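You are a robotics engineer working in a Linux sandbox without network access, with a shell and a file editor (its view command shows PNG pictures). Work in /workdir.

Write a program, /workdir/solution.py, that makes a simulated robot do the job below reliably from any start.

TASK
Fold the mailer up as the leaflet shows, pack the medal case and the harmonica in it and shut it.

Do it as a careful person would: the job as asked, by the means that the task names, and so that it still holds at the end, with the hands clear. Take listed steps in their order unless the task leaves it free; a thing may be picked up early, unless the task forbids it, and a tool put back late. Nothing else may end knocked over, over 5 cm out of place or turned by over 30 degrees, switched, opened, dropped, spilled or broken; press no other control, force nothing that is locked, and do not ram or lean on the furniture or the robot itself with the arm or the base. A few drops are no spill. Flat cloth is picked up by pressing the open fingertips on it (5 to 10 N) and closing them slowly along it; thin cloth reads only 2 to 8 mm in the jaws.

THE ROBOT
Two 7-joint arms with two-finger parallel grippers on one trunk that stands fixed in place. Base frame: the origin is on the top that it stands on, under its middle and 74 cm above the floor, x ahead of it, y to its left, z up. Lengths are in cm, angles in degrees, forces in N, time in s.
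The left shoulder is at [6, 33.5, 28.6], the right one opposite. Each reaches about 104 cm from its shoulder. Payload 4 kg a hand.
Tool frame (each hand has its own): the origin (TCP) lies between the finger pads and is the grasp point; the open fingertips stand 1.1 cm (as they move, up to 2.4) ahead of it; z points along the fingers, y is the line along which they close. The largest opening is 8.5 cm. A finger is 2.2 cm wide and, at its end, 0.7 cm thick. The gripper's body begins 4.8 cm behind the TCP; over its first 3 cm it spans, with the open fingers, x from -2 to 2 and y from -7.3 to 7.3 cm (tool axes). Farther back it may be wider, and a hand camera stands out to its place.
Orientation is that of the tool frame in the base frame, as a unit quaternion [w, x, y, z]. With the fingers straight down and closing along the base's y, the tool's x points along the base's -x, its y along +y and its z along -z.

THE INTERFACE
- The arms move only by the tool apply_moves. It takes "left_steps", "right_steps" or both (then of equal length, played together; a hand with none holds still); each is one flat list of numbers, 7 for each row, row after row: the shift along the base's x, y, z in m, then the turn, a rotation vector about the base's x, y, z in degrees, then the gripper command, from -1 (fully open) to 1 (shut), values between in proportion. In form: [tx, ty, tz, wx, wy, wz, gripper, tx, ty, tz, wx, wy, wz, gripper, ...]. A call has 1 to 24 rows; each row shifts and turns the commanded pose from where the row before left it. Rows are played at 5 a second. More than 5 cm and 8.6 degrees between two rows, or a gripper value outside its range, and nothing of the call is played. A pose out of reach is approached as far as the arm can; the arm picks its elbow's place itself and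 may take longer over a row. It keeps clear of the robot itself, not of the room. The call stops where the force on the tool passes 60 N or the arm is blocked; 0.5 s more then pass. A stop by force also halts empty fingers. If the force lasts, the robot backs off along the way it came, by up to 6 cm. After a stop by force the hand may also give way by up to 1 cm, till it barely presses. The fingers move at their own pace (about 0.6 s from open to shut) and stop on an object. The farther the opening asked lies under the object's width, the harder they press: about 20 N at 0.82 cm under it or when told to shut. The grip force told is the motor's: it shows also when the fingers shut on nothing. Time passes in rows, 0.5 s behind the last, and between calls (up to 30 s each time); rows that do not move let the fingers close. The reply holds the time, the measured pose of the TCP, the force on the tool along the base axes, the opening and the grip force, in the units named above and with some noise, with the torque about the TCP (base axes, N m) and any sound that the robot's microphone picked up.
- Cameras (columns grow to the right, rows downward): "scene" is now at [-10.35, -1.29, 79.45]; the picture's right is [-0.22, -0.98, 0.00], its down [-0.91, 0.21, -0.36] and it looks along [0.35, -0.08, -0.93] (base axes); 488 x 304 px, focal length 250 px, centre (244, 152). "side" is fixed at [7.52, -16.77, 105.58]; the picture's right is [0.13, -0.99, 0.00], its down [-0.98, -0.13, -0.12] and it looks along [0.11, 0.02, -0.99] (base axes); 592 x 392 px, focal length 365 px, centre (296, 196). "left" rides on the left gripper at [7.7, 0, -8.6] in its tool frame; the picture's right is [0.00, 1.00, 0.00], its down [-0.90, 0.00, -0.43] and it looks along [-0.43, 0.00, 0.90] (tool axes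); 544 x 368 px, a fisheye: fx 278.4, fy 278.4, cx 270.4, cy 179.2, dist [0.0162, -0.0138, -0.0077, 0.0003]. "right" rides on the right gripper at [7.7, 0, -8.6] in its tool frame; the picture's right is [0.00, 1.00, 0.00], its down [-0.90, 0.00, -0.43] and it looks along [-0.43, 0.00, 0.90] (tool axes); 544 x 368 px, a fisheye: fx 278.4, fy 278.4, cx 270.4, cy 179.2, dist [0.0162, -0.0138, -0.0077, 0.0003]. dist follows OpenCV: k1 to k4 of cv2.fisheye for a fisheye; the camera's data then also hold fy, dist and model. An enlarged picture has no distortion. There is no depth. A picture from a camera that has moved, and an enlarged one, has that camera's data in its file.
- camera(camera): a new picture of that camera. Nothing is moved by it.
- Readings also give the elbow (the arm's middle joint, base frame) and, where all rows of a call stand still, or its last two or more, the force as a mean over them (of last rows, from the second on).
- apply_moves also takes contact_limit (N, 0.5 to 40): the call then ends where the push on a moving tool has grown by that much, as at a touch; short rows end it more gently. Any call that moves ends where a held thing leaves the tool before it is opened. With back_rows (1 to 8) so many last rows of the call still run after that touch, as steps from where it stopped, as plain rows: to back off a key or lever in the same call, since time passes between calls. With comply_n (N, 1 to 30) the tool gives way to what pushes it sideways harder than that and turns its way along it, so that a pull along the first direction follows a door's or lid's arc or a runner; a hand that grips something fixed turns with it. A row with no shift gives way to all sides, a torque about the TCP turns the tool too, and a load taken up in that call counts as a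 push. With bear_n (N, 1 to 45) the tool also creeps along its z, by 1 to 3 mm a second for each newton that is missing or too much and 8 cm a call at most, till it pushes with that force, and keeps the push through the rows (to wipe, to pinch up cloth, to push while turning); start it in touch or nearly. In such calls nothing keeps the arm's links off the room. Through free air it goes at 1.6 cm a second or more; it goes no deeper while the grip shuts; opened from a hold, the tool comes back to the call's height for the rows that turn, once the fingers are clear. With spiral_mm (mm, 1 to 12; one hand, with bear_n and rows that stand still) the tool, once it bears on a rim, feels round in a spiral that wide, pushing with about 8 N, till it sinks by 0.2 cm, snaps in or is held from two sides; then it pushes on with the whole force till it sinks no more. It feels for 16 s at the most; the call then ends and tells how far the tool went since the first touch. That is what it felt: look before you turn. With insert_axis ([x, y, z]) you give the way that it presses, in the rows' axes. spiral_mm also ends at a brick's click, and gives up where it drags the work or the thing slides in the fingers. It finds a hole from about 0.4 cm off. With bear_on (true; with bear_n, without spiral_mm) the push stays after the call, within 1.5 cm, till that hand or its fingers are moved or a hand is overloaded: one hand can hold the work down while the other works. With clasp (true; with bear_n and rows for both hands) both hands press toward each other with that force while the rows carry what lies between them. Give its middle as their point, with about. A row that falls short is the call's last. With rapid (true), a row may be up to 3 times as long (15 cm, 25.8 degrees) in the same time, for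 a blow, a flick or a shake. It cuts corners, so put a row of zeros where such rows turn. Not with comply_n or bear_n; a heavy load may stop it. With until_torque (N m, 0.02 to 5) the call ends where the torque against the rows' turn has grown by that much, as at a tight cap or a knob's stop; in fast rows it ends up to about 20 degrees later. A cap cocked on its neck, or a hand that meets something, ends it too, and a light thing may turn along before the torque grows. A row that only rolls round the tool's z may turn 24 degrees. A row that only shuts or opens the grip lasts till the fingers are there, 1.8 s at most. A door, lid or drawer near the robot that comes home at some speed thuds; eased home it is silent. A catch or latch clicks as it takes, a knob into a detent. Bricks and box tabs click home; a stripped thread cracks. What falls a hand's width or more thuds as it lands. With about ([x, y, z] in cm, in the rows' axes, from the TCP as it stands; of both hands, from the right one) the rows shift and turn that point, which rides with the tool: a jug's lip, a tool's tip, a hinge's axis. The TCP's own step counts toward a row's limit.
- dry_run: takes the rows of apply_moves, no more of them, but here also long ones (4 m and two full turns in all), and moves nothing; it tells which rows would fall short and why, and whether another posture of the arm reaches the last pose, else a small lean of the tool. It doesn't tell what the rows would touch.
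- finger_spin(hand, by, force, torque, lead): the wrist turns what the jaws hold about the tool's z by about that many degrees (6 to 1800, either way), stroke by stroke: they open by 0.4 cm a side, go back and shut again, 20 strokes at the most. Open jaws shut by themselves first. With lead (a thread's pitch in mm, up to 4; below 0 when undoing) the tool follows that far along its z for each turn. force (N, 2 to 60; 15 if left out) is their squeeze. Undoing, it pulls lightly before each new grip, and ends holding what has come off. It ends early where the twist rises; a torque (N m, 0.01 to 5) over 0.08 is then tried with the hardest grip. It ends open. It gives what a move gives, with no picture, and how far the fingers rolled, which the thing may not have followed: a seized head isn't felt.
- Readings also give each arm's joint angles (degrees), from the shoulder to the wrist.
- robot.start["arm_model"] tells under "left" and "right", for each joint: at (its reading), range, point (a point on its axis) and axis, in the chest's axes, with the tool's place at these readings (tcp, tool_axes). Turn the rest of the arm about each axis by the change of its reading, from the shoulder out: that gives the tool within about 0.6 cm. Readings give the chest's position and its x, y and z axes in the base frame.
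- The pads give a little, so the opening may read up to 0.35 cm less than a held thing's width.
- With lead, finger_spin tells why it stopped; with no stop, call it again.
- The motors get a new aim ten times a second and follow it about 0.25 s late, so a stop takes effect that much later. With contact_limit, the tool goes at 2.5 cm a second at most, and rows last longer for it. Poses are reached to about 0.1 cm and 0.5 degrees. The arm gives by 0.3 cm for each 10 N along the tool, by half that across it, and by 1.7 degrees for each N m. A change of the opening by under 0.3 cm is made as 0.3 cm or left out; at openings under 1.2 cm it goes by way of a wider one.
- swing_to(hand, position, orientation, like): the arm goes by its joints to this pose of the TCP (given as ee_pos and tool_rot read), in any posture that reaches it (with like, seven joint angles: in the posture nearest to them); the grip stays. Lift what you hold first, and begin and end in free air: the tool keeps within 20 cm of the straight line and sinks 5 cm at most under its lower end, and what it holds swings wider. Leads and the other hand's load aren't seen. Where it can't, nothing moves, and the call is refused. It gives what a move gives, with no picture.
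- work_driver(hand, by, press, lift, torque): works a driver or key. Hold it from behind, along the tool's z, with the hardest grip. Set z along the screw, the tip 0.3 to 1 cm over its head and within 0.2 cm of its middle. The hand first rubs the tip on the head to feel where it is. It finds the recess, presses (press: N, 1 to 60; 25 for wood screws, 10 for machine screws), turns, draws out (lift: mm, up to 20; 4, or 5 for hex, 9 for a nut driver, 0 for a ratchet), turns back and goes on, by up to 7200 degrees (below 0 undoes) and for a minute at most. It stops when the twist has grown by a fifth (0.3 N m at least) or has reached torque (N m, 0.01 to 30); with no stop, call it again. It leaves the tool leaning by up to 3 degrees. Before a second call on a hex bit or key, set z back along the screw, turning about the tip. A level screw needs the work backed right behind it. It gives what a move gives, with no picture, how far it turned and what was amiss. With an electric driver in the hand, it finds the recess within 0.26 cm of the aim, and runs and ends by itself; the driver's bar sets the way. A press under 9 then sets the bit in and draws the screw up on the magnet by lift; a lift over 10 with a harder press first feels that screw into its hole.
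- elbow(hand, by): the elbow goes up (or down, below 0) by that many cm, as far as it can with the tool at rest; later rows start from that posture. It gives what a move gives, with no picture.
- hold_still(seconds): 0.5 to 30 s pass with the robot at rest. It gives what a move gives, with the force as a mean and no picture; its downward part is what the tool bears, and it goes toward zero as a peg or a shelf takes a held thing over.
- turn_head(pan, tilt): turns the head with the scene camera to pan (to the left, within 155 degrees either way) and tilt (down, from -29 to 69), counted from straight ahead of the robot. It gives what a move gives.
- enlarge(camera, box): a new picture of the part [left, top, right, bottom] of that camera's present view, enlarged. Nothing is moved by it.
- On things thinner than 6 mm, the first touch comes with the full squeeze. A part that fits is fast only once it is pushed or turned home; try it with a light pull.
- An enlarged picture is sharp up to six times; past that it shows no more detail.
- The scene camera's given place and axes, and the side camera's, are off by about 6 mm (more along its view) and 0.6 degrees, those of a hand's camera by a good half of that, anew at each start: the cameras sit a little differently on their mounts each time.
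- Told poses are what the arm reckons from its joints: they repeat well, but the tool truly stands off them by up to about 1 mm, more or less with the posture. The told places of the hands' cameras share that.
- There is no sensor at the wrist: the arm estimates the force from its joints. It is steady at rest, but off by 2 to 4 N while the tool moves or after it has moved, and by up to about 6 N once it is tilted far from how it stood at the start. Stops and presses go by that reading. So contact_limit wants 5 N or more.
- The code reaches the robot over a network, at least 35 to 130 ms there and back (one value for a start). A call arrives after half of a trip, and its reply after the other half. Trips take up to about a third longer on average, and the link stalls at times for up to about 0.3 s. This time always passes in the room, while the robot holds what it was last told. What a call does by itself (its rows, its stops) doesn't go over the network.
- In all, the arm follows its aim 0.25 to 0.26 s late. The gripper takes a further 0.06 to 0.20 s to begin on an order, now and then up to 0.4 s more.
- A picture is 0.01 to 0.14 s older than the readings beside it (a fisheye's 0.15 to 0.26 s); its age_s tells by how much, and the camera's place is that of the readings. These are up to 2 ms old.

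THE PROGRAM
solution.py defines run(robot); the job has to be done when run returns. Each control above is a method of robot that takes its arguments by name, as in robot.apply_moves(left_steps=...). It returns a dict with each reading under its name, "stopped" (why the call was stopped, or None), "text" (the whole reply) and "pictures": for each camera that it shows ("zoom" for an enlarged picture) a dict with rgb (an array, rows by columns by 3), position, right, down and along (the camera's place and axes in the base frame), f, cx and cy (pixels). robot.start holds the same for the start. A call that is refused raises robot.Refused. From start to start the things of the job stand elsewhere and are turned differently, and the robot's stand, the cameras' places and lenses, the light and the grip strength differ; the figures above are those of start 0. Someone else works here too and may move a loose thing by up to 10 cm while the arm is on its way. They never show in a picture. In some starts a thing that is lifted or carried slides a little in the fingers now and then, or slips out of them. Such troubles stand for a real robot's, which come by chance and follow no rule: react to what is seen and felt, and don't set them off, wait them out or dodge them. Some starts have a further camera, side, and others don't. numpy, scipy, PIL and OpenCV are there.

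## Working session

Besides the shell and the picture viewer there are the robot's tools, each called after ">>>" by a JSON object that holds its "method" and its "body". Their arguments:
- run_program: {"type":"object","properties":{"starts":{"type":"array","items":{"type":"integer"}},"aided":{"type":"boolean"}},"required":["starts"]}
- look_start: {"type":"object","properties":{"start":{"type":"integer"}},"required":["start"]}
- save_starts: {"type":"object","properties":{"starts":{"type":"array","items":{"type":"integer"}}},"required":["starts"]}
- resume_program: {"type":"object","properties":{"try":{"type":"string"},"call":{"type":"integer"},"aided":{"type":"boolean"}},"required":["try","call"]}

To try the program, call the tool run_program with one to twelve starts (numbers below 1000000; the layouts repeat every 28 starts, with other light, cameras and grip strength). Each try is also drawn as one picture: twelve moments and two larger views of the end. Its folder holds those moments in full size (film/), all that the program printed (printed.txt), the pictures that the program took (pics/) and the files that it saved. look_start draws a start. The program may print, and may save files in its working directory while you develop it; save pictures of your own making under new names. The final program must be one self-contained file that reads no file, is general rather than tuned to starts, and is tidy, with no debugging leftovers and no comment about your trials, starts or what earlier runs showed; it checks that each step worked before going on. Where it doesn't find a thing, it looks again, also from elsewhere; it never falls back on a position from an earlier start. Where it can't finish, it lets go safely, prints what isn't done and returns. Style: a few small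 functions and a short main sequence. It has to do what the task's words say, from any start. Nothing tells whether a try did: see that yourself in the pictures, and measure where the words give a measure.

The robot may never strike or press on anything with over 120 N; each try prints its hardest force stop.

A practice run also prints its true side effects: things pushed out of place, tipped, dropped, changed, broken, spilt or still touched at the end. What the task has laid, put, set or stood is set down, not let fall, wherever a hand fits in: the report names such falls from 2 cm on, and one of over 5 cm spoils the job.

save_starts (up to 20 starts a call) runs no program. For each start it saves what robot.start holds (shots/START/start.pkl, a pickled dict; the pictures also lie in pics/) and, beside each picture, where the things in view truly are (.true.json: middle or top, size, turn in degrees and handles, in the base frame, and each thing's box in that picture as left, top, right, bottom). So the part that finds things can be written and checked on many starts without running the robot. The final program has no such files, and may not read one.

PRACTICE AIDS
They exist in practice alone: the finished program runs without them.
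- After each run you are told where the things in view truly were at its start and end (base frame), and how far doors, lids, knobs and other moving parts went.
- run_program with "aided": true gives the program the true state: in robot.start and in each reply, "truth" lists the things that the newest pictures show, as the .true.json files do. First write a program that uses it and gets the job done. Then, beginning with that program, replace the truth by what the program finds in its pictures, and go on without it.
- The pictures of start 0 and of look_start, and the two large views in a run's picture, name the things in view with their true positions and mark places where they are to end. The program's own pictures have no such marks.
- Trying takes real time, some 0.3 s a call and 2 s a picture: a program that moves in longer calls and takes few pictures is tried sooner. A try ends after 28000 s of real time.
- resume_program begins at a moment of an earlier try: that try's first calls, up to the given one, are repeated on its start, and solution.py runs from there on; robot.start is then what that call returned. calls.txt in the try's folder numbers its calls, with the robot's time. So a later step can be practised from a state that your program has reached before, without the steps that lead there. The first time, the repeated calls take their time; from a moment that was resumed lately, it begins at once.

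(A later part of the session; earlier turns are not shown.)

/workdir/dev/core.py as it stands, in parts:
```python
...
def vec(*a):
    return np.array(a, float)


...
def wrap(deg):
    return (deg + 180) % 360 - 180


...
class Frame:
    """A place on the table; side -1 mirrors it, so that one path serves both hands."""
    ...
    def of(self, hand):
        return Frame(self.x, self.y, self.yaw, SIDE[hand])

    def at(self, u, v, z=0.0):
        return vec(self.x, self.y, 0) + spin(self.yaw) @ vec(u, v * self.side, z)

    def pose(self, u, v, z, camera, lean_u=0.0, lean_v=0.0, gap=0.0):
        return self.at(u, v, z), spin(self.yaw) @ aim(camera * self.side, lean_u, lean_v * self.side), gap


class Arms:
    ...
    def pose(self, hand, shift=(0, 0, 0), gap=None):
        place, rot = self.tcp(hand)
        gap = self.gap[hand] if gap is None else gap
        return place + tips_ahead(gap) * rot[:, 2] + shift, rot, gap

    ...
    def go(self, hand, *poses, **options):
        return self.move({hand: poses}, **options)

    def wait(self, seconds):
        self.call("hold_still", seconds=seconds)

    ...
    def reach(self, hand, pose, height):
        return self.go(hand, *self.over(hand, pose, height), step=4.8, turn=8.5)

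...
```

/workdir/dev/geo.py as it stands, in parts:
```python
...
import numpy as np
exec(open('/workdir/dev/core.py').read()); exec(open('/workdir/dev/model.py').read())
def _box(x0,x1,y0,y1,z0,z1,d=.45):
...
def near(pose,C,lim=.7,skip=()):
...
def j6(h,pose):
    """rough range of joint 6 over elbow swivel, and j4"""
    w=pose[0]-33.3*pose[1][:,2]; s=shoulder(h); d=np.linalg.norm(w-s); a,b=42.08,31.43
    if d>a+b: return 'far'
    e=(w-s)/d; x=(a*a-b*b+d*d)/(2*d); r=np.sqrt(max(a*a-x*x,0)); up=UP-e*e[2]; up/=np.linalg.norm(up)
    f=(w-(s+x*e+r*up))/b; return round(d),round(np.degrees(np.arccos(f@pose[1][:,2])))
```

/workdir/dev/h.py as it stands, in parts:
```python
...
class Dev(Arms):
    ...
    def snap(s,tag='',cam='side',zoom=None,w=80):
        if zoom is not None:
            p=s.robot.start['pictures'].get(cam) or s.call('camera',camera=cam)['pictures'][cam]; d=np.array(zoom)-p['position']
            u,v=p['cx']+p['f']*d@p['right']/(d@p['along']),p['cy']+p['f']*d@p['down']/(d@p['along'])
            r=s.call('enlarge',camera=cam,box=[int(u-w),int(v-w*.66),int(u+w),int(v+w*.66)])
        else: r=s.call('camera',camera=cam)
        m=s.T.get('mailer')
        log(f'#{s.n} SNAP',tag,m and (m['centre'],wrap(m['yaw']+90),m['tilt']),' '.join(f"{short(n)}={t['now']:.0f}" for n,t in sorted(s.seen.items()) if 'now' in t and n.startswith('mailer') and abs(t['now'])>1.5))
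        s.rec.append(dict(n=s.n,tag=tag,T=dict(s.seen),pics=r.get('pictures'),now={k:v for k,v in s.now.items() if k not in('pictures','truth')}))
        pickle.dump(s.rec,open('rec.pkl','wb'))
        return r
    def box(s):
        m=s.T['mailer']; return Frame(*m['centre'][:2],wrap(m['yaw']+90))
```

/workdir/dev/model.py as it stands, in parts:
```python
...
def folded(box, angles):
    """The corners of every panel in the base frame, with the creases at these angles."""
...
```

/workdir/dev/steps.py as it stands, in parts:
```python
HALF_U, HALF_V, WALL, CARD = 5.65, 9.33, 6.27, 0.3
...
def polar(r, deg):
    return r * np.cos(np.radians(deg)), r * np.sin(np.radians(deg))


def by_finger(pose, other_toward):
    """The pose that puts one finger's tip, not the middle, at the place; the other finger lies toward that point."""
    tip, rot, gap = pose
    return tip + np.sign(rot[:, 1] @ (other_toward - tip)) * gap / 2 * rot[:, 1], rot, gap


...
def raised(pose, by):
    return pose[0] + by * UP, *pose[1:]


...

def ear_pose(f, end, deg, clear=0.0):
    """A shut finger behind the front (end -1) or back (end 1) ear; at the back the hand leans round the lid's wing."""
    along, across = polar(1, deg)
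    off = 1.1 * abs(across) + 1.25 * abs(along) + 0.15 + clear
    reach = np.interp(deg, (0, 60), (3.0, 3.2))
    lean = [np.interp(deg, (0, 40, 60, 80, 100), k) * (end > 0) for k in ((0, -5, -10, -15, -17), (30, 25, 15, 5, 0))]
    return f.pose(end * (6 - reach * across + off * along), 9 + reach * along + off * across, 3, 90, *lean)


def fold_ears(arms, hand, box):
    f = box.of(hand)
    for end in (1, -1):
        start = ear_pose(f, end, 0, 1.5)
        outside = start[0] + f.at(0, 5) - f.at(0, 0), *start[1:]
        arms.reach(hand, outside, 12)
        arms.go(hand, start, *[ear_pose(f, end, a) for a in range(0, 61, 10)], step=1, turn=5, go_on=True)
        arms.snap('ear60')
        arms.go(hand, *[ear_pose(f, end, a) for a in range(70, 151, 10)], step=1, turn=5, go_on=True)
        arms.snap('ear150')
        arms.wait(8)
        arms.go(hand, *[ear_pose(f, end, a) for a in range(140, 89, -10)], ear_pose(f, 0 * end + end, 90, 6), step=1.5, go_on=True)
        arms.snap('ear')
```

>>> {"method": "resume_program", "body": {"try": "024_start19", "call": 19, "aided": true}}

```text
start 19: the program ran to its end; ended at 150 s after 37 calls; force stops 0; side effects: kb box left side is still touched; kb box left inner is still touched; kb box left dust is still touched; picture: runs/030_start19/film.png
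truly, at the start (base frame, cm): mailer middle [20.2, -0.4, 0.2], turned 63.0 degrees; medal case middle [16.4, -39.7, 1.0], turned -122.0 degrees; mailer inside top [19.9, -0.2, 0.3], turned 63.0 degrees; harmonica middle [28.0, 41.8, 1.0], turned 156.0 degrees; mailer right front ear middle [33.2, 5.8, 0.2], turned to -0.0 degrees (shut 90.0, open 0.0); mailer right inner wall middle [29.1, 16.8, 0.2], turned to 0.0 degrees (shut 90.0, open 0.0); mailer right wall top middle [27.5, 13.8, 0.2], turned to 0.0 degrees (shut 90.0, open 0.0); mailer right outer wall middle [25.9, 10.7, 0.2], turned to -0.0 degrees (shut 90.0, open 0.0); mailer front wall middle [28.0, -4.4, 0.2], turned to 0.0 degrees (shut 90.0, open 0.0); mailer right back ear middle [17.8, 13.8, 0.2], turned to 0.0 degrees (shut 90.0, open 0.0); fan vane middle [-1.5, -78.7, 3.0], turned -90.0 degrees; fan vane middle [-1.5, -66.3, 3.0], turned 90.0 degrees; mailer back wall middle [12.4, 3.6, 0.2], turned to -0.0 degrees (shut 90.0, open 0.0); mailer right lid wing middle [9.5, 16.9, 0.2], turned to 0.0 degrees (shut 90.0, open 0.0)
truly, at the end (base frame, cm): mailer middle [25.0, 7.2, 0.3], turned -75.0 degrees; medal case middle [16.4, -39.7, 1.0], turned -122.0 degrees; mailer inside top [25.4, 7.3, 0.4], turned -75.0 degrees; harmonica middle [28.0, 41.8, 1.0], turned 156.0 degrees; mailer left inner wall middle [19.9, 25.9, 0.1], turned to -0.1 degrees (shut 90.0, open 0.0); mailer left wall top middle [20.8, 22.6, 0.1], turned to 0.2 degrees (shut 90.0, open 0.0); mailer right front ear middle [22.4, -5.4, 3.5], turned to 1.0 degrees (shut 90.0, open 0.0); mailer left outer wall middle [21.8, 19.2, 0.2], turned to 0.8 degrees (shut 90.0, open 0.0); mailer right wall top middle [29.2,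 -8.2, 0.2], turned to 2.3 degrees (shut 90.0, open 0.0); mailer left front ear middle [16.2, 16.7, 3.1], turned to -1.4 degrees (shut 90.0, open 0.0); mailer right inner wall middle [30.1, -11.5, 0.2], turned to 1.4 degrees (shut 90.0, open 0.0); mailer right outer wall middle [28.3, -4.9, 0.3], turned to -3.4 degrees (shut 90.0, open 0.0); mailer left back ear middle [27.3, 19.7, 3.1], turned to -5.8 degrees (shut 90.0, open 0.0); mailer right lid wing middle [27.9, -1.7, 10.7], turned to 57.5 degrees (shut 90.0, open 0.0); mailer right back ear middle [31.6, -2.4, 3.2], turned to 34.8 degrees (shut 90.0, open 0.0); mailer left lid wing middle [25.2, 18.1, 11.7], turned to -24.6 degrees (shut 90.0, open 0.0)
truly, parts that move: mailer right front ear turns from 90 (shut) to 0 (open) degrees: -0 at the start, -13.8 to 15 on the way, 1 at the end; mailer right inner wall turns from 90 (shut) to 0 (open) degrees: 0 at the start, 0 to 1.5 on the way, 1.4 at the end; mailer right wall top turns from 90 (shut) to 0 (open) degrees: 0 at the start, -0.6 to 3.8 on the way, 2.3 at the end; mailer right outer wall turns from 90 (shut) to 0 (open) degrees: -0 at the start, -18.1 to 0.4 on the way, -3.4 at the end; mailer front wall turns from 90 (shut) to 0 (open) degrees: 0 at the start, 0 to 143 on the way, 134.3 at the end; mailer right back ear turns from 90 (shut) to 0 (open) degrees: 0 at the start, -17.5 to 63 on the way, 34.8 at the end; mailer back wall turns from 90 (shut) to 0 (open) degrees: -0 at the start, -0 to 144.1 on the way, 85.2 at the end; mailer right lid wing turns from 90 (shut) to 0 (open) degrees: 0 at the start, 0 to 98.8 on the way, 57.5 at the end
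```

```bash
cd /workdir; dev/lg
```

```text
#1 t=52 r[17.5, 10.4, 2.9] F[-2, -1, 2] g0.3 j4,6,7=[106, 40, -131]
#2 t=56 r[19.8, 10.9, 1.9] F[1, -2, 7] g0.3 j4,6,7=[61, 97, -115]
#3 t=64
#4 t=67 r[17.2, 10.4, 2.9] F[1, 2, 0] g0.3 j4,6,7=[108, 37, -135]
#5 t=69 r[17.3, 10.4, 8.9] F[2, 3, 1] g3.5 j4,6,7=[105, 45, -138]
#6 SNAP front ([23.9, 6.2, 0.2], 10.0, 0) FW=85
#7 t=72 r[27.3, -13.0, 0.7] F[-1, 0, 1] g6.0 j4,6,7=[136, 16, -88]
#8 t=74 r[27.3, -13.0, 0.2] F[-1, -1, 30] g6.2 j4,6,7=[136, 14, -86]
#9 t=78 l[54.3, 11.6, -1.8] F[2, 2, 2] g0.0 j4,6,7=[89, 41, -40]
#10 t=84 l[31.3, 7.6, 20.7] F[2, 2, 1] g0.0 j4,6,7=[108, 60, -59]
#11 t=88 l[25.7, 6.5, 4.3] F[-2, 3, 22] g0.0 j4,6,7=[126, 26, -74]
#12 SNAP over ([23.7, 6.2, 0.2], 10.0, 0) BW=140 FW=84 LBE=-4 D=12 RBE=-4
#13 t=97
#14 t=101 l[42.3, 9.5, 25.4] F[4, 1, 0] g0.0 j4,6,7=[81, 82, -45]
#15 SNAP back ([23.8, 6.2, 0.2], 10.0, 0) BW=85 FW=84 LBE=-5 D=11 RBE=-5
#16 t=102 r[27.2, -13.0, 0.7] F[0, 1, 0] g5.9 j4,6,7=[136, 16, -87] stopped in row 1 (right hand): the held thing left the tool; the commanded pose is now the measured one
#17 t=104 r[27.2, -13.1, 10.7] F[1, 0, -1] g5.9 j4,6,7=[130, 37, -104]
#18 t=106 l[31.4, 31.9, 24.0] F[1, 0, 3] g6.5 j4,6,7=[113, 73, -10]
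#19 t=108 l[19.2, 23.5, 0.7] F[2, 1, 1] g6.5 j4,6,7=[141, 22, -26]
#20 t=110 l[19.3, 23.4, 0.6] F[10, 2, 35] g6.8 j4,6,7=[141, 21, -26]
#21 SNAP held ([23.8, 6.2, 0.2], 10.0, 0) LBE=-5 RBE=-5
#22 t=113 r[35.5, -9.0, 3.0] F[1, 1, 1] g0.0 j4,6,7=[128, 29, -32]
#23 t=116 r[30.1, -5.6, 3.1] F[4, -10, 6] g0.0 j4,6,7=[140, 9, 1]
#24 SNAP ear60 ([23.5, 6.2, 0.4], 10.0, 2) LBE=-5 LDW=-10 LOW=2 RBE=33 RDW=9 ROW=-4
#25 t=119 r[28.1, -4.2, 3.5] F[4, -40, 18] g0.0 j4,6,7=[135, -6, -5]
#26 SNAP ear150 ([23.1, 6.8, 1.4], 9.0, 6) LBE=-5 LDW=-31 LOW=3 LWT=4 RBE=61 RDW=98 ROW=-13
#27 t=128
#28 t=131 r[29.4, -9.3, 3.0] F[0, 2, 1] g0.0 j4,6,7=[142, 4, -1]
#29 SNAP ear ([22.9, 7.0, 0.2], 9.0, 0) LBE=-5 LDW=-19 RBE=63 RDW=58
#30 t=133 r[17.9, -12.1, 3.0] F[1, 1, 1] g0.0 j4,6,7=[143, -14, 16]
#31 t=136 r[21.8, -6.8, 3.0] F[-4, -5, 4] g0.0 j4,6,7=[131, -24, 12]
#32 SNAP ear60 ([23.5, 6.9, 0.4], 11.0, 2) LBE=-5 LDW=-24 RBE=35 RFE=15 RDW=57 ROW=-7 RWT=4
#33 t=139 r[22.3, -2.0, 3.3] F[0, -20, 9] g0.0 j4,6,7=[127, -22, 12]
#34 SNAP ear150 ([24.8, 7.2, 0.9], 15.0, 4) FW=132 LBE=-6 LFE=-5 LDW=-31 LOW=4 RBE=35 RDW=96 ROW=-7
#35 t=148
#36 t=150 r[23.9, -10.3, 3.0] F[2, 0, 3] g0.0 j4,6,7=[134, -21, 17]
#37 SNAP ear ([25.0, 7.2, 0.3], 15.0, 1) LBE=-6 LDW=-25 RBE=35 RDW=58 ROW=-3 RWT=2
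```

```bash
cd /workdir; ls runs/030*/pics | grep png | tr '\n' ' '; python3 - <<'E'
import cv2,numpy as np,glob
fs=sorted(glob.glob('runs/030*/pics/*.png'))[3:9]
ims=[cv2.resize(cv2.imread(f)[120:300,215:435],None,fx=2,fy=2,interpolation=cv2.INTER_CUBIC) for f in fs]
cv2.imwrite('v/a.png',np.vstack([np.hstack(ims[:3]),np.hstack(ims[3:])]))
E
```

```text
027_side.png 035_side.png 043_side.png 047_side.png 055_side.png 059_side.png 061_side.png 065_side.png 069_side.png 071_side.png 075_side.png 
```

View /workdir/v/a.png

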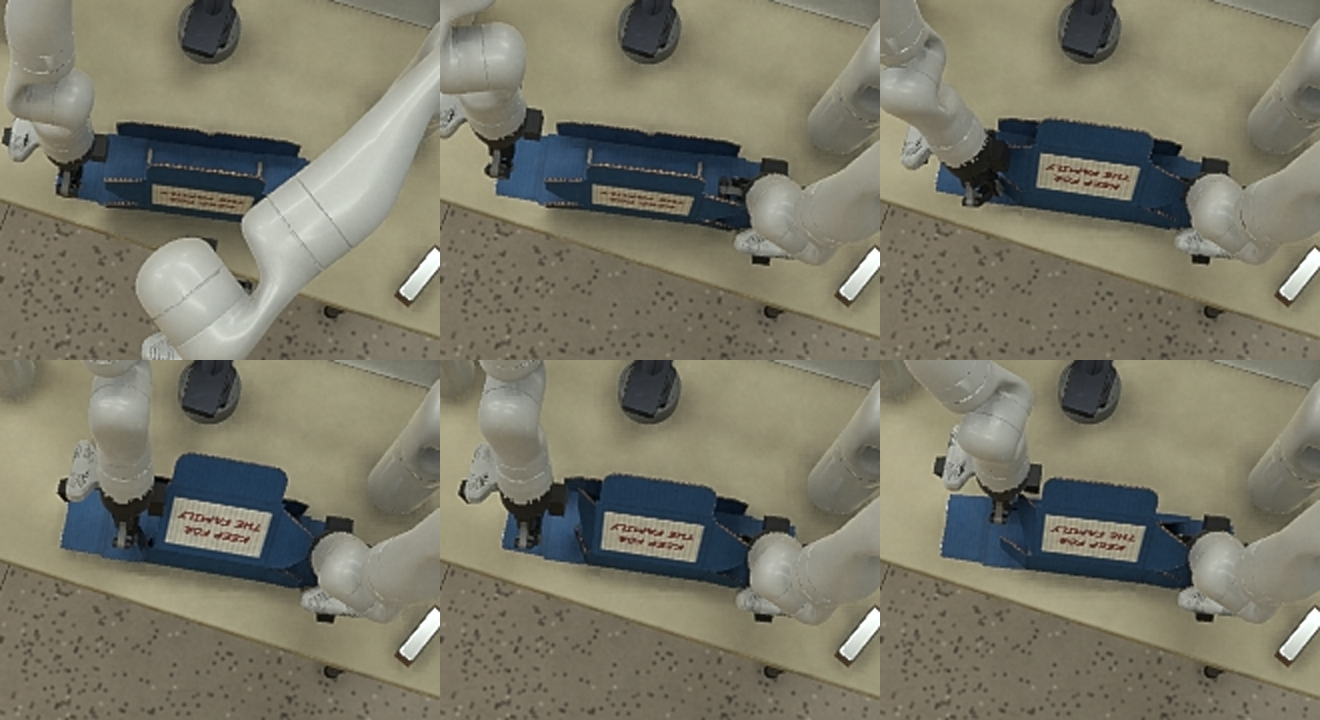

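View /workdir/runs/030_start19/film.png

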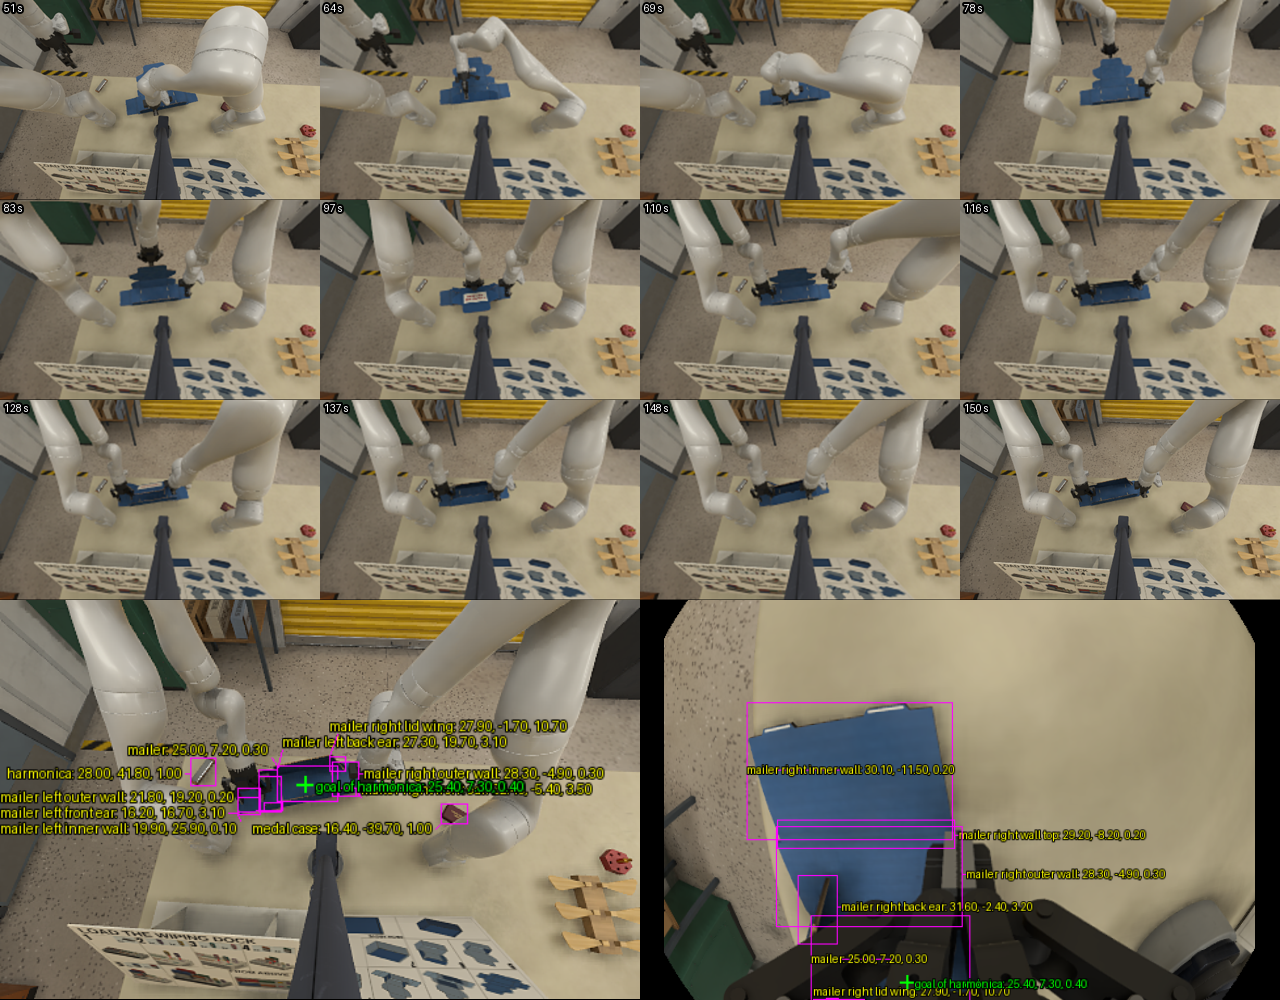

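```bash
cd /workdir
python3 - <<'E'
s=open('dev/steps.py').read()
s=s[:s.index("def ear_pose")]
s+='''def ear_pose(f, end, deg, clear=0.0):
    """A shut finger low behind the tip of the front (end -1) or back (end 1) ear; at the back the hand leans round the lid's wing."""
    along, across = polar(1, deg)
    u = 5.8 - 4.1 * across + (0.15 + clear) * along + np.interp(deg, (80, 100), (0.9, -0.9))
    v = 9 + 4.1 * along + (0.15 + clear) * across + 1.1
    return f.pose(end * u, v, *((1.6, 90, 0, np.interp(deg, (0, 100), (30, 42))) if end > 0 else (1.8, 90)))


def fold_ears(arms, hand, box):
    f = box.of(hand)
    for end in (1, -1):
        start = ear_pose(f, end, 0, 1.5)
        outside = start[0] + f.at(0, 4) - f.at(0, 0), *start[1:]
        arms.reach(hand, outside, 12)
        arms.go(hand, start, *[ear_pose(f, end, a) for a in range(0, 31, 10)], step=1, turn=5, go_on=True)
        arms.snap('ear30')
        arms.go(hand, *[ear_pose(f, end, a) for a in range(40, 61, 10)], step=1, turn=5, go_on=True)
        arms.snap('ear60')
        arms.go(hand, *[ear_pose(f, end, a) for a in range(70, 111, 10)], step=1, turn=5, go_on=True)
        arms.snap('ear110')
        arms.wait(8)
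        arms.go(hand, ear_pose(f, end, 90), ear_pose(f, end, 90, 7), step=1.5, go_on=True)
        arms.snap('ear')
'''
open('dev/steps.py','w').write(s)
s=open('dev/h.py').read()
s=s.replace("for n,t in sorted(s.seen.items())","for n,t in sorted(s.seen.items())")
s=s.replace("        m=s.T.get('mailer')\n","""        if cam=='side' and zoom is None:
            seen=dict(s.seen); s.call('camera',camera='scene'); s.seen.update(seen)
        m=s.T.get('mailer')
""")
open('dev/h.py','w').write(s)
E
cat > /tmp/c.py <<'E'
exec(open('/workdir/dev/geo.py').read()); exec(open('/workdir/dev/steps.py').read())
f=Frame(23.8,-6.2,-10)
for phi in (0,30,60,90,110):
    C=folded(f,{'front':85,'back':90,'lid':11,'left back ear':phi})
    p=ear_pose(f,1,phi); print(phi,j6('left',p),near(p,C,1.0))
for phi in (0,30,60,90,110):
    C=folded(f,{'front':88,'back':85,'lid':11,'left front ear':phi,'left back ear':60})
    p=ear_pose(f,-1,phi); print(phi,j6('left',p),near(p,C,1.0))
E
python3 /tmp/c.py
cat > dev/t.py <<'E'
def run(robot):
    s=Dev(robot); s.gap.update(left=6.5); b=Frame(23.8,6.2,10)
    fold_ears(s,'right',b)
E
dev/mk steps t
```

```text
0 (32, 30) ['finger/left back ear -0.1', 'finger/left outer 0.9', 'link/left back ear 0.9', 'block/left wing 1.0']
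30 (29, 33) ['finger/left back ear 0.2', 'finger/left outer 0.7']
60 (28, 37) ['finger/left back ear 0.4', 'finger/left outer 0.6', 'block/left wing 0.5']
90 (26, 42) ['finger/left back ear 0.3', 'finger/left outer 0.6', 'block/left wing 0.1']
110 (26, 44) ['finger/floor 0.6', 'finger/left back ear 0.3', 'finger/left outer 0.6', 'link/left wing 0.4', 'block/left wing 0.7']
0 (29, 14) ['finger/left front ear -0.0', 'link/left front ear -0.1']
30 (30, 17) ['finger/left front ear -0.1', 'link/left front ear -0.1']
60 (32, 19) ['finger/left front ear -0.1', 'link/left front ear -0.1']
90 (35, 22) ['finger/left front ear -0.0', 'link/front 0.8', 'link/lid 0.9', 'link/left front ear 0.1', 'link/left wing 0.9']
110 (36, 24) ['finger/left front ear -0.1', 'link/lid 0.2', 'link/left front ear -0.1', 'link/left back ear 0.9', 'link/left wing 0.2']
```

>>> {"method": "resume_program", "body": {"try": "030_start19", "call": 40, "aided": true}}

```text
start 19: the program ran to its end; ended at 151 s after 28 calls; force stops 0; side effects: kb box left side is still touched; kb box left inner is still touched; picture: runs/031_start19/film.png
truly, at the start (base frame, cm): mailer middle [20.2, -0.4, 0.2], turned 63.0 degrees; medal case middle [16.4, -39.7, 1.0], turned -122.0 degrees; mailer inside top [19.9, -0.2, 0.3], turned 63.0 degrees; harmonica middle [28.0, 41.8, 1.0], turned 156.0 degrees; mailer right front ear middle [33.2, 5.8, 0.2], turned to -0.0 degrees (shut 90.0, open 0.0); mailer right inner wall middle [29.1, 16.8, 0.2], turned to 0.0 degrees (shut 90.0, open 0.0); mailer right wall top middle [27.5, 13.8, 0.2], turned to 0.0 degrees (shut 90.0, open 0.0); mailer right outer wall middle [25.9, 10.7, 0.2], turned to -0.0 degrees (shut 90.0, open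 0.0); mailer front wall middle [28.0, -4.4, 0.2], turned to 0.0 degrees (shut 90.0, open 0.0); mailer right back ear middle [17.8, 13.8, 0.2], turned to 0.0 degrees (shut 90.0, open 0.0); fan vane middle [-1.5, -78.7, 3.0], turned -90.0 degrees; fan vane middle [-1.5, -66.3, 3.0], turned 90.0 degrees; mailer back wall middle [12.4, 3.6, 0.2], turned to -0.0 degrees (shut 90.0, open 0.0); mailer right lid wing middle [9.5, 16.9, 0.2], turned to 0.0 degrees (shut 90.0, open 0.0)
truly, at the end (base frame, cm): mailer middle [24.2, 7.0, 0.2], turned -77.0 degrees; medal case middle [16.4, -39.7, 1.0], turned -122.0 degrees; mailer inside top [24.6, 7.1, 0.3], turned -77.0 degrees; harmonica middle [28.0, 41.8, 1.0], turned 156.0 degrees; mailer left wall top middle [20.7, 22.6, 0.2], turned to -0.1 degrees (shut 90.0, open 0.0); mailer left inner wall middle [19.9, 26.0, 0.1], turned to 0.1 degrees (shut 90.0, open 0.0); mailer right inner wall middle [28.5, -11.9, 0.2], turned to 0.5 degrees (shut 90.0, open 0.0); mailer right wall top middle [27.7, -8.6, 0.2], turned to -0.5 degrees (shut 90.0, open 0.0); mailer left outer wall middle [21.5, 19.2, 0.2], turned to -0.0 degrees (shut 90.0, open 0.0); mailer right outer wall middle [27.0, -5.2, 0.2], turned to 0.1 degrees (shut 90.0, open 0.0); mailer right front ear middle [22.7, -4.0, 3.3], turned to 54.3 degrees (shut 90.0, open 0.0); mailer left front ear middle [15.9, 16.9, 3.2], turned to -1.1 degrees (shut 90.0, open 0.0); mailer left back ear middle [27.8, 19.6, 3.1], turned to -4.8 degrees (shut 90.0, open 0.0); mailer right back ear middle [30.3, -2.1, 3.5], turned to 60.4 degrees (shut 90.0, open 0.0); mailer left lid wing middle [28.0, 18.7, 11.9], turned to 1.4 degrees (shut 90.0, open 0.0); mailer right lid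 wing middle [32.7, -1.8, 11.9], turned to 0.1 degrees (shut 90.0, open 0.0)
truly, parts that move: mailer right front ear turns from 90 (shut) to 0 (open) degrees: -0 at the start, -13.8 to 93.2 on the way, 54.3 at the end; mailer right inner wall turns from 90 (shut) to 0 (open) degrees: 0 at the start, 0 to 0.6 on the way, 0.5 at the end; mailer right wall top turns from 90 (shut) to 0 (open) degrees: 0 at the start, -0.6 to 0.1 on the way, -0.5 at the end; mailer right outer wall turns from 90 (shut) to 0 (open) degrees: -0 at the start, -0.3 to 0.4 on the way, 0.1 at the end; mailer front wall turns from 90 (shut) to 0 (open) degrees: 0 at the start, 0 to 143 on the way, 84.7 at the end; mailer right back ear turns from 90 (shut) to 0 (open) degrees: 0 at the start, -17.5 to 104 on the way, 60.4 at the end; mailer back wall turns from 90 (shut) to 0 (open) degrees: -0 at the start, -0 to 144.1 on the way, 81.4 at the end; mailer right lid wing turns from 90 (shut) to 0 (open) degrees: 0 at the start, 0 to 0.1 on the way, 0.1 at the end
```

```bash
cd /workdir; dev/lg
```

```text
#1 t=113 r[35.2, -10.3, 1.5] F[0, 1, 1] g0.0 j4,6,7=[130, 31, -23]
#2 t=115 r[30.9, -6.5, 1.6] F[2, 0, 2] g0.0 j4,6,7=[136, 28, -7]
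#4 SNAP ear30 ([23.8, 6.2, 0.2], 10.0, 0) LBE=-5 RBE=27
#5 t=117 r[29.2, -5.4, 1.5] F[1, -3, 2] g0.0 j4,6,7=[139, 32, 4]
#7 SNAP ear60 ([23.8, 6.2, 0.2], 10.0, 0) BW=87 LBE=-5 RBE=52
#8 t=119 r[26.3, -2.4, 1.5] F[0, -2, 1] g0.0 j4,6,7=[142, 39, 16]
#10 SNAP ear110 ([23.8, 6.2, 0.2], 10.0, 0) BW=86 FW=84 LBE=-5 RBE=104
#11 t=128
#12 t=130 r[28.5, -10.5, 1.6] F[0, 1, 1] g0.0 j4,6,7=[141, 38, 11]
#14 SNAP ear ([23.8, 6.2, 0.2], 10.0, 0) LBE=-5 RBE=60
  ! stretch right 24.8
#15 t=134 r[18.7, -13.2, 1.9] F[1, 1, 1] g0.0 j4,6,7=[145, 10, -115]
#16 t=136 r[21.4, -8.2, 1.8] F[-2, 0, 2] g0.0 j4,6,7=[135, 18, -117]
#18 SNAP ear30 ([23.7, 6.2, 0.2], 10.0, 0) FW=92 LBE=-5 RBE=60 RFE=28
#19 t=138 r[22.7, -6.5, 1.8] F[0, -1, 1] g0.0 j4,6,7=[131, 20, -117]
#21 SNAP ear60 ([23.7, 6.2, 0.2], 10.0, 0) FW=91 LBE=-5 RBE=60 RFE=57
#22 t=140 r[24.2, -3.6, 1.8] F[2, -19, 5] g0.0 j4,6,7=[125, 24, -119]
#24 SNAP ear110 ([24.2, 7.0, 0.2], 13.0, 0) BW=82 FW=92 LBE=-5 RBE=60
#25 t=148
#26 t=150 r[25.1, -11.1, 1.8] F[2, 1, 3] g0.0 j4,6,7=[135, 17, -110]
#28 SNAP ear ([24.2, 7.0, 0.2], 13.0, 0) LBE=-5 RBE=60 RFE=54
```

```bash
cd /workdir; python3 - <<'E'
s=open('dev/core.py').read()
s=s.replace('''    def pose(self, u, v, z, camera''','''    def beyond(self, u, v, turn=0.0):
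        return Frame(*self.at(u, v)[:2], wrap(self.yaw + turn * self.side), self.side)

    def pose(self, u, v, z, camera''')
open('dev/core.py','w').write(s)
s=open('dev/steps.py').read()
s+='''

def edge_pose(crease, length, deg, bite=0.0, lag=0.0, lean=6.0, gap=4.0):
    """The outer pad at the edge of a flap that stands at deg; the crease's frame points out along the flat flap."""
    out, up = polar(length - bite, deg)
    return by_finger(crease.pose(out, 0, up - lag, 90, lean, gap=gap), crease.at(-20, 0))


def prise(arms, hand, crease, length, bite):
    """Drag a flat flap's edge up with the pad, far enough that it stays off the table."""
    arms.reach(hand, edge_pose(crease, length, 0, -0.8), 10)
    angles = np.degrees(vec(0, 0, 0, 0, 0.1, 0.25, 0.45, 0.7, *np.arange(1, 0.72 * length, 0.055 * length)) / length)
    arms.go(hand, *[edge_pose(crease, length, a, bite) for a in angles[:9]], step=0.6, go_on=True)
    arms.snap('p1')
    arms.go(hand, *[edge_pose(crease, length, a, bite) for a in angles[9:]], step=0.8, go_on=True)
    arms.snap('p2')
    arms.go(hand, edge_pose(crease, length, 40, -1), edge_pose(crease, length, 25, -1), edge_pose(crease, length, 4, -1), step=1.5, go_on=True)
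    arms.snap('p3')


def roll_pose(f, v, z, gap):
    """The inner pad at v."""
    return f.pose(-0.5, v + gap / 2, z, 180, -5, gap=gap)


def roll_side(arms, hand, box):
    f = box.of(hand)
    crease = f.beyond(0, HALF_V, 90)
    prise(arms, hand, crease, 12.97, 0.7)
    for part in (range(12, 41, 4), range(44, 65, 4), range(68, 89, 4)):
        arms.go(hand, *[edge_pose(crease, 12.97, a, 0.2, np.interp(a, (12, 30), (1, 1.6))) for a in part], step=1.2, go_on=True)
        arms.snap(f'up {part[-1]}')
'''
open('dev/steps.py','w').write(s)
E
cat > dev/t.py <<'E'
def run(robot):
    s=Dev(robot); s.gap.update(left=6.5); b=Frame(24.2,7.0,13); s.quiet=False
    roll_side(s,'right',b)
E
dev/mk steps t; tail -1 runs/031*/calls.txt
```

```text
68 150.6 s camera
```

>>> {"method": "resume_program", "body": {"try": "031_start19", "call": 68, "aided": true}}

```text
start 19: the program ran to its end; ended at 174 s after 20 calls; force stops 0; side effects: kb box left side is still touched; kb box left inner is still touched; picture: runs/032_start19/film.png
truly, at the start (base frame, cm): mailer middle [20.2, -0.4, 0.2], turned 63.0 degrees; medal case middle [16.4, -39.7, 1.0], turned -122.0 degrees; mailer inside top [19.9, -0.2, 0.3], turned 63.0 degrees; harmonica middle [28.0, 41.8, 1.0], turned 156.0 degrees; mailer right front ear middle [33.2, 5.8, 0.2], turned to -0.0 degrees (shut 90.0, open 0.0); mailer right inner wall middle [29.1, 16.8, 0.2], turned to 0.0 degrees (shut 90.0, open 0.0); mailer right wall top middle [27.5, 13.8, 0.2], turned to 0.0 degrees (shut 90.0, open 0.0); mailer right outer wall middle [25.9, 10.7, 0.2], turned to -0.0 degrees (shut 90.0, open 0.0); mailer front wall middle [28.0, -4.4, 0.2], turned to 0.0 degrees (shut 90.0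, open 0.0); mailer right back ear middle [17.8, 13.8, 0.2], turned to 0.0 degrees (shut 90.0, open 0.0); fan vane middle [-1.5, -78.7, 3.0], turned -90.0 degrees; fan vane middle [-1.5, -66.3, 3.0], turned 90.0 degrees; mailer back wall middle [12.4, 3.6, 0.2], turned to -0.0 degrees (shut 90.0, open 0.0); mailer right lid wing middle [9.5, 16.9, 0.2], turned to 0.0 degrees (shut 90.0, open 0.0)
truly, at the end (base frame, cm): mailer middle [24.2, 7.0, 0.2], turned -77.0 degrees; medal case middle [16.4, -39.7, 1.0], turned -122.0 degrees; mailer inside top [24.6, 7.1, 0.3], turned -77.0 degrees; harmonica middle [28.0, 41.8, 1.0], turned 156.0 degrees; mailer left wall top middle [20.7, 22.6, 0.2], turned to -0.1 degrees (shut 90.0, open 0.0); mailer left inner wall middle [19.9, 26.0, 0.1], turned to 0.1 degrees (shut 90.0, open 0.0); mailer left outer wall middle [21.4, 19.2, 0.2], turned to 0.0 degrees (shut 90.0, open 0.0); mailer right lid wing middle [32.7, -1.9, 11.9], turned to 0.1 degrees (shut 90.0, open 0.0); mailer left front ear middle [15.8, 16.9, 3.1], turned to -1.0 degrees (shut 90.0, open 0.0); mailer left back ear middle [27.8, 19.6, 3.1], turned to -4.8 degrees (shut 90.0, open 0.0); mailer lid middle [30.4, 8.4, 11.9], turned to 11.3 degrees (shut 90.0, open 0.0); mailer right back ear middle [30.3, -2.1, 3.5], turned to 60.3 degrees (shut 90.0, open 0.0); mailer right front ear middle [22.6, -4.0, 3.4], turned to 54.3 degrees (shut 90.0, open 0.0); mailer tuck flap middle [30.0, 8.3, 20.1], turned to 1.0 degrees (shut 90.0, open 0.0); mailer right outer wall middle [26.9, -5.2, 0.2], turned to -0.1 degrees (shut 90.0, open 0.0); mailer left lid wing middle [28.0, 18.7, 11.9], turned to 1.2 degrees (shut 90.0, open 0.0)
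truly, parts that move: mailer right front ear turns from 90 (shut) to 0 (open) degrees: -0 at the start, -1.1 to 93.6 on the way, 54.3 at the end; mailer right inner wall turns from 90 (shut) to 0 (open) degrees: 0 at the start, -1.6 to 3.8 on the way, -1.6 at the end; mailer right wall top turns from 90 (shut) to 0 (open) degrees: 0 at the start, -0.5 to 3.6 on the way, 3.6 at the end; mailer right outer wall turns from 90 (shut) to 0 (open) degrees: -0 at the start, -0.3 to 0.1 on the way, -0.1 at the end; mailer front wall turns from 90 (shut) to 0 (open) degrees: 0 at the start, 0 to 92.4 on the way, 92.4 at the end; mailer right back ear turns from 90 (shut) to 0 (open) degrees: 0 at the start, -4.9 to 104 on the way, 60.3 at the end; mailer back wall turns from 90 (shut) to 0 (open) degrees: -0 at the start, -0 to 86.3 on the way, 86.2 at the end; mailer right lid wing turns from 90 (shut) to 0 (open) degrees: 0 at the start, 0 to 0.1 on the way, 0.1 at the end
```

```bash
cd /workdir; dev/lg
```

```text
#1 t=156 r[27.7, -12.6, 10.0] F[-2, 2, 2] g4.1 j4,6,7=[130, 32, 42]
#2 t=160 r[28.9, -13.5, 0.3] F[-3, 0, 6] g4.1 j4,6,7=[135, 14, 109]
#3 t=162 r[28.7, -12.7, 1.1] F[2, -9, 2] g4.1 j4,6,7=[134, 18, 108]
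#5 SNAP p1 ([24.2, 7.0, 0.2], 13.0, 0) LBE=-5 RBE=60 RFE=54 RIW=4 RWT=4
#6 t=165 r[28.1, -9.5, 7.9] F[-1, -1, 0] g3.9 j4,6,7=[128, 32, 116]
#8 SNAP p2 ([24.2, 7.0, 0.2], 13.0, 0) LBE=-5 RBE=60 RFE=54 RIW=-2 RWT=4
#9 t=168 r[29.0, -13.7, 1.1] F[0, 0, 3] g3.9 j4,6,7=[135, 16, 111]
#11 SNAP p3 ([24.2, 7.0, 0.2], 13.0, 0) LBE=-5 RBE=60 RFE=54 RIW=-2 RWT=4
#12 t=170 r[28.0, -9.7, 6.8] F[0, 1, 1] g3.9 j4,6,7=[129, 30, 115]
#14 SNAP up 40 ([24.2, 7.0, 0.2], 13.0, 0) LBE=-5 RBE=60 RFE=54 RIW=-2 RWT=4
#15 t=172 r[27.2, -5.6, 10.1] F[0, 0, 0] g3.9 j4,6,7=[123, 38, 114]
#17 SNAP up 64 ([24.2, 7.0, 0.2], 13.0, 0) LBE=-5 RBE=60 RFE=54 RIW=-2 RWT=4
#18 t=174 r[26.0, -0.6, 11.3] F[0, 1, 2] g3.9 j4,6,7=[116, 42, 108]
#20 SNAP up 88 ([24.2, 7.0, 0.2], 13.0, 0) LBE=-5 D=11 RBE=60 RFE=54
```

```bash
cd /workdir; python3 - <<'E'
s=open('dev/steps.py').read()
s=s[:s.index("def edge_pose")]
s+='''def edge_pose(crease, length, deg, lag=0.0, lean=6.0, gap=4.0):
    """The outer pad at the edge of a flap that stands at deg; the crease's frame points out along the flat flap."""
    out, up = polar(length, deg)
    return by_finger(crease.pose(out, 0, up - lag, 90, lean, gap=gap), crease.at(-20, 0))


def prise(arms, hand, crease, bite=1.1):
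    """Drag a flat flap's edge up with the pad, let it spring back, and set the pad's face against it."""
    arms.reach(hand, edge_pose(crease, WALL + 0.8, 0), 10)
    arms.go(hand, *[edge_pose(crease, WALL - bite, a) for a in (0, 0, 0, 0, 1, 2, 4, 6, *range(9, 40, 3))], step=0.6, go_on=True)
    arms.snap('p1')
    arms.go(hand, edge_pose(crease, WALL + 0.8, 39), edge_pose(crease, WALL + 0.8, 28), edge_pose(crease, WALL + 0.8, 17, 1.4), step=1, go_on=True)
    arms.snap('p2')
    arms.go(hand, *[edge_pose(crease, WALL - 0.4, a, 1.3) for a in (17, 17, 20, *range(25, 46, 5))], step=0.6, go_on=True)
    arms.snap('p3')


def roll_pose(f, inner, outer, z):
    """The two pads at these distances from the box's middle."""
    return f.pose(-0.3, (inner + outer) / 2, z, 180, -5, gap=outer - inner)


def over_top(f, deg, outer, reach=4.0):
    """The inner finger on the inner wall, when that has been rolled by deg from upright."""
    (up, back), (rise, fall) = polar(0.68, deg / 2), polar(1, deg)
    v, z = HALF_V - back - reach * fall + 0.15 * rise, 6.45 + up + reach * rise + 0.15 * fall
    return roll_pose(f, v + np.interp(deg, (80, 100), (0.7, 0)), outer, z)


def roll_side(arms, hand, box):
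    f = box.of(hand)
    crease = f.beyond(0, HALF_V, 90)
    prise(arms, hand, f.beyond(0, 16.03, 90))
    for part in (range(25, 51, 5), range(55, 71, 5), range(75, 91, 5)):
        arms.go(hand, *[edge_pose(crease, 11.8, a, 1.5) for a in part], step=1.2, go_on=True)
        arms.snap(f'up {part[-1]}')

    def behind(deg, clear=0.0):
        out, up = polar(12.2, deg)
        return roll_pose(f, HALF_V + out + 1.25 + clear, HALF_V + out + 5.25 + clear, up - 1.8)

    arms.go(hand, *[edge_pose(crease, 12.4, a, 1.5) for a in (75, 60, 45)], edge_pose(crease, 15, 42), edge_pose(crease, 17.5, 52),
            raised(behind(40, 1.5), 7), behind(40, 1.5), step=2.5, go_on=True)
    arms.snap('switched')
    arms.go(hand, *[behind(a) for a in range(40, 91, 5)], step=1.2, go_on=True)
    arms.snap('90')
    for part in (((35, 12), (50, 11.5), (65, 11.5)), ((80, 11.5), (95, 11.5), (110, 11.3)), ((125, 10), (140, 9.6), (150, 9.55)), ((160, 9.5), (170, 9.5)), ((180, 9.45),)):
        arms.go(hand, *[over_top(f, *p) for p in part], step=0.6, go_on=True)
        arms.snap(str(part[-1]))
    arms.go(hand, *[roll_pose(f, 8.95, 9.05, 2.45)] * 4, go_on=True)
    arms.snap('pinched')
    arms.go(hand, *[roll_pose(f, 7.5, 10.5, 2.45)] * 3, go_on=True)
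    arms.snap('open')
'''
open('dev/steps.py','w').write(s)
E
dev/mk steps t
```

```text
(no output)
```

>>> {"method": "resume_program", "body": {"try": "031_start19", "call": 68, "aided": true}}

```text
start 19: the program ran to its end; ended at 195 s after 47 calls; force stops 0; side effects: kb box left side is still touched; kb box left inner is still touched; picture: runs/033_start19/film.png
truly, at the start (base frame, cm): mailer middle [20.2, -0.4, 0.2], turned 63.0 degrees; medal case middle [16.4, -39.7, 1.0], turned -122.0 degrees; mailer inside top [19.9, -0.2, 0.3], turned 63.0 degrees; harmonica middle [28.0, 41.8, 1.0], turned 156.0 degrees; mailer right front ear middle [33.2, 5.8, 0.2], turned to -0.0 degrees (shut 90.0, open 0.0); mailer right inner wall middle [29.1, 16.8, 0.2], turned to 0.0 degrees (shut 90.0, open 0.0); mailer right wall top middle [27.5, 13.8, 0.2], turned to 0.0 degrees (shut 90.0, open 0.0); mailer right outer wall middle [25.9, 10.7, 0.2], turned to -0.0 degrees (shut 90.0, open 0.0); mailer front wall middle [28.0, -4.4, 0.2], turned to 0.0 degrees (shut 90.0, open 0.0); mailer right back ear middle [17.8, 13.8, 0.2], turned to 0.0 degrees (shut 90.0, open 0.0); fan vane middle [-1.5, -78.7, 3.0], turned -90.0 degrees; fan vane middle [-1.5, -66.3, 3.0], turned 90.0 degrees; mailer back wall middle [12.4, 3.6, 0.2], turned to -0.0 degrees (shut 90.0, open 0.0); mailer right lid wing middle [9.5, 16.9, 0.2], turned to 0.0 degrees (shut 90.0, open 0.0)
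truly, at the end (base frame, cm): mailer middle [24.1, 7.0, 0.2], turned -77.0 degrees; medal case middle [16.4, -39.7, 1.0], turned -122.0 degrees; mailer inside top [24.5, 7.1, 0.3], turned -77.0 degrees; harmonica middle [28.0, 41.8, 1.0], turned 156.0 degrees; mailer left wall top middle [20.6, 22.6, 0.2], turned to -0.1 degrees (shut 90.0, open 0.0); mailer left inner wall middle [19.9, 26.0, 0.1], turned to 0.1 degrees (shut 90.0, open 0.0); mailer right front ear middle [22.6, -4.0, 3.3], turned to 54.3 degrees (shut 90.0, open 0.0); mailer right back ear middle [30.2, -2.1, 3.5], turned to 60.3 degrees (shut 90.0, open 0.0); mailer left outer wall middle [21.4, 19.2, 0.2], turned to -0.0 degrees (shut 90.0, open 0.0); mailer right outer wall middle [26.8, -5.2, 0.2], turned to 0.1 degrees (shut 90.0, open 0.0); mailer left front ear middle [15.8, 16.9, 3.2], turned to -1.0 degrees (shut 90.0, open 0.0); mailer right wall top middle [27.6, -8.6, 0.2], turned to -1.1 degrees (shut 90.0, open 0.0); mailer left back ear middle [27.8, 19.6, 3.1], turned to -4.8 degrees (shut 90.0, open 0.0); mailer right lid wing middle [32.6, -1.9, 11.9], turned to 0.1 degrees (shut 90.0, open 0.0); mailer front wall middle [18.3, 5.7, 3.3], turned to 84.7 degrees (shut 90.0, open 0.0); mailer right inner wall middle [28.3, -11.8, 1.1], turned to 18.9 degrees (shut 90.0, open 0.0)
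truly, parts that move: mailer right front ear turns from 90 (shut) to 0 (open) degrees: -0 at the start, -0 to 54.3 on the way, 54.3 at the end; mailer right inner wall turns from 90 (shut) to 0 (open) degrees: 0 at the start, 0 to 22.8 on the way, 18.9 at the end; mailer right wall top turns from 90 (shut) to 0 (open) degrees: 0 at the start, -1.1 to 11.5 on the way, -1.1 at the end; mailer right outer wall turns from 90 (shut) to 0 (open) degrees: -0 at the start, -0.1 to 0.1 on the way, 0.1 at the end; mailer front wall turns from 90 (shut) to 0 (open) degrees: 0 at the start, 0 to 84.7 on the way, 84.7 at the end; mailer right back ear turns from 90 (shut) to 0 (open) degrees: 0 at the start, 0 to 60.4 on the way, 60.3 at the end; mailer back wall turns from 90 (shut) to 0 (open) degrees: -0 at the start, -0 to 81.2 on the way, 81.2 at the end; mailer right lid wing turns from 90 (shut) to 0 (open) degrees: 0 at the start, 0 to 0.1 on the way, 0.1 at the end
```

```bash
cd /workdir; dev/lg | sed 's/LBE=-5 //; s/j4,6,7=//'
```

```text
#1 t=156 r[27.7, -12.6, 10.0] F[-2, 2, 2] g4.1 [130, 32, 42]
#2 t=160 r[28.9, -13.5, 0.3] F[-3, 0, 6] g4.1 [135, 14, 109]
#3 t=164 r[28.3, -11.7, 3.6] F[2, -18, 10] g4.2 [132, 25, 110]
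#5 SNAP p1 ([24.1, 7.0, 0.2], 13.0, 0) RBE=60 RFE=54 RIW=21 RWT=12
#6 t=167 r[28.8, -13.3, 0.8] F[-1, 0, 2] g3.9 [135, 16, 109]
#8 SNAP p2 ([24.1, 7.0, 0.2], 13.0, 0) RBE=60 RFE=54 RIW=5
#9 t=170 r[28.5, -11.8, 3.2] F[5, -17, 8] g4.3 [132, 24, 110]
#11 SNAP p3 ([24.1, 7.0, 0.2], 13.0, 0) RBE=60 RFE=54 RIW=23 RWT=7
#12 t=172 r[27.6, -7.6, 7.8] F[-1, -1, 1] g4.0 [127, 32, 114]
#14 SNAP up 50 ([24.1, 7.0, 0.2], 13.0, 0) RBE=60 RFE=54 RIW=19
#15 t=174 r[26.8, -4.1, 9.7] F[-1, 0, 1] g4.0 [122, 37, 112]
#17 SNAP up 70 ([24.1, 7.0, 0.2], 13.0, 0) D=11 RBE=60 RFE=54 RIW=19
#18 t=175 r[25.8, -0.2, 10.5] F[0, -1, 2] g4.0 [117, 40, 108]
#20 SNAP up 90 ([24.1, 7.0, 0.2], 13.0, 0) BW=81 FW=85 D=11 RFE=54
#21 t=179 r[29.2, -15.9, 6.0] F[1, 2, 1] g4.0 [137, 26, 106]
#23 SNAP switched ([24.1, 7.0, 0.2], 13.0, 0) FW=85 RBE=60 RFE=54 RIW=19
#24 t=182 r[26.8, -5.3, 10.3] F[1, -1, 2] g4.0 [123, 41, 101]
#26 SNAP 90 ([24.1, 7.0, 0.2], 13.0, 0) D=11 RBE=60 RFE=54 RIW=19
#27 t=185 r[25.9, -1.7, 8.8] F[0, 1, 3] g5.4 [119, 41, 94]
#29 SNAP (65, 11.5) ([24.1, 7.0, 0.2], 13.0, 0) BW=81 FW=85 D=11 RFE=54
#30 t=188 r[25.8, -1.0, 5.6] F[1, 2, 2] g6.2 [120, 37, 88]
#32 SNAP (110, 11.3) ([24.1, 7.0, 0.2], 13.0, 0) BW=81 FW=85 D=11 RFE=54
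#33 t=189 r[25.7, -0.9, 3.2] F[1, 2, 3] g3.0 [121, 34, 85]
#35 SNAP (150, 9.55) ([24.1, 7.0, 0.2], 13.0, 0) BW=81 FW=85 RFE=54 RIW=19
#36 t=190 r[25.9, -1.5, 2.5] F[-1, 2, 1] g1.7 [122, 32, 84]
#38 SNAP (170, 9.5) ([24.1, 7.0, 0.2], 13.0, 0) BW=81 FW=85 RFE=54 RIW=19
#39 t=192 r[25.9, -1.8, 2.4] F[0, 3, -1] g1.0 [123, 32, 84]
#41 SNAP (180, 9.45) ([24.1, 7.0, 0.2], 13.0, 0) BW=81 FW=85 RFE=54 RIW=19
#42 t=194 r[25.9, -1.8, 2.4] F[0, 3, -1] g0.0 [123, 32, 84]
#44 SNAP pinched ([24.1, 7.0, 0.2], 13.0, 0) BW=81 FW=85 RFE=54 RIW=19
#45 t=195 r[25.9, -1.8, 2.4] F[0, 2, -1] g3.0 [123, 32, 84]
#47 SNAP open ([24.1, 7.0, 0.2], 13.0, 0) BW=81 FW=85 RFE=54 RIW=19
```

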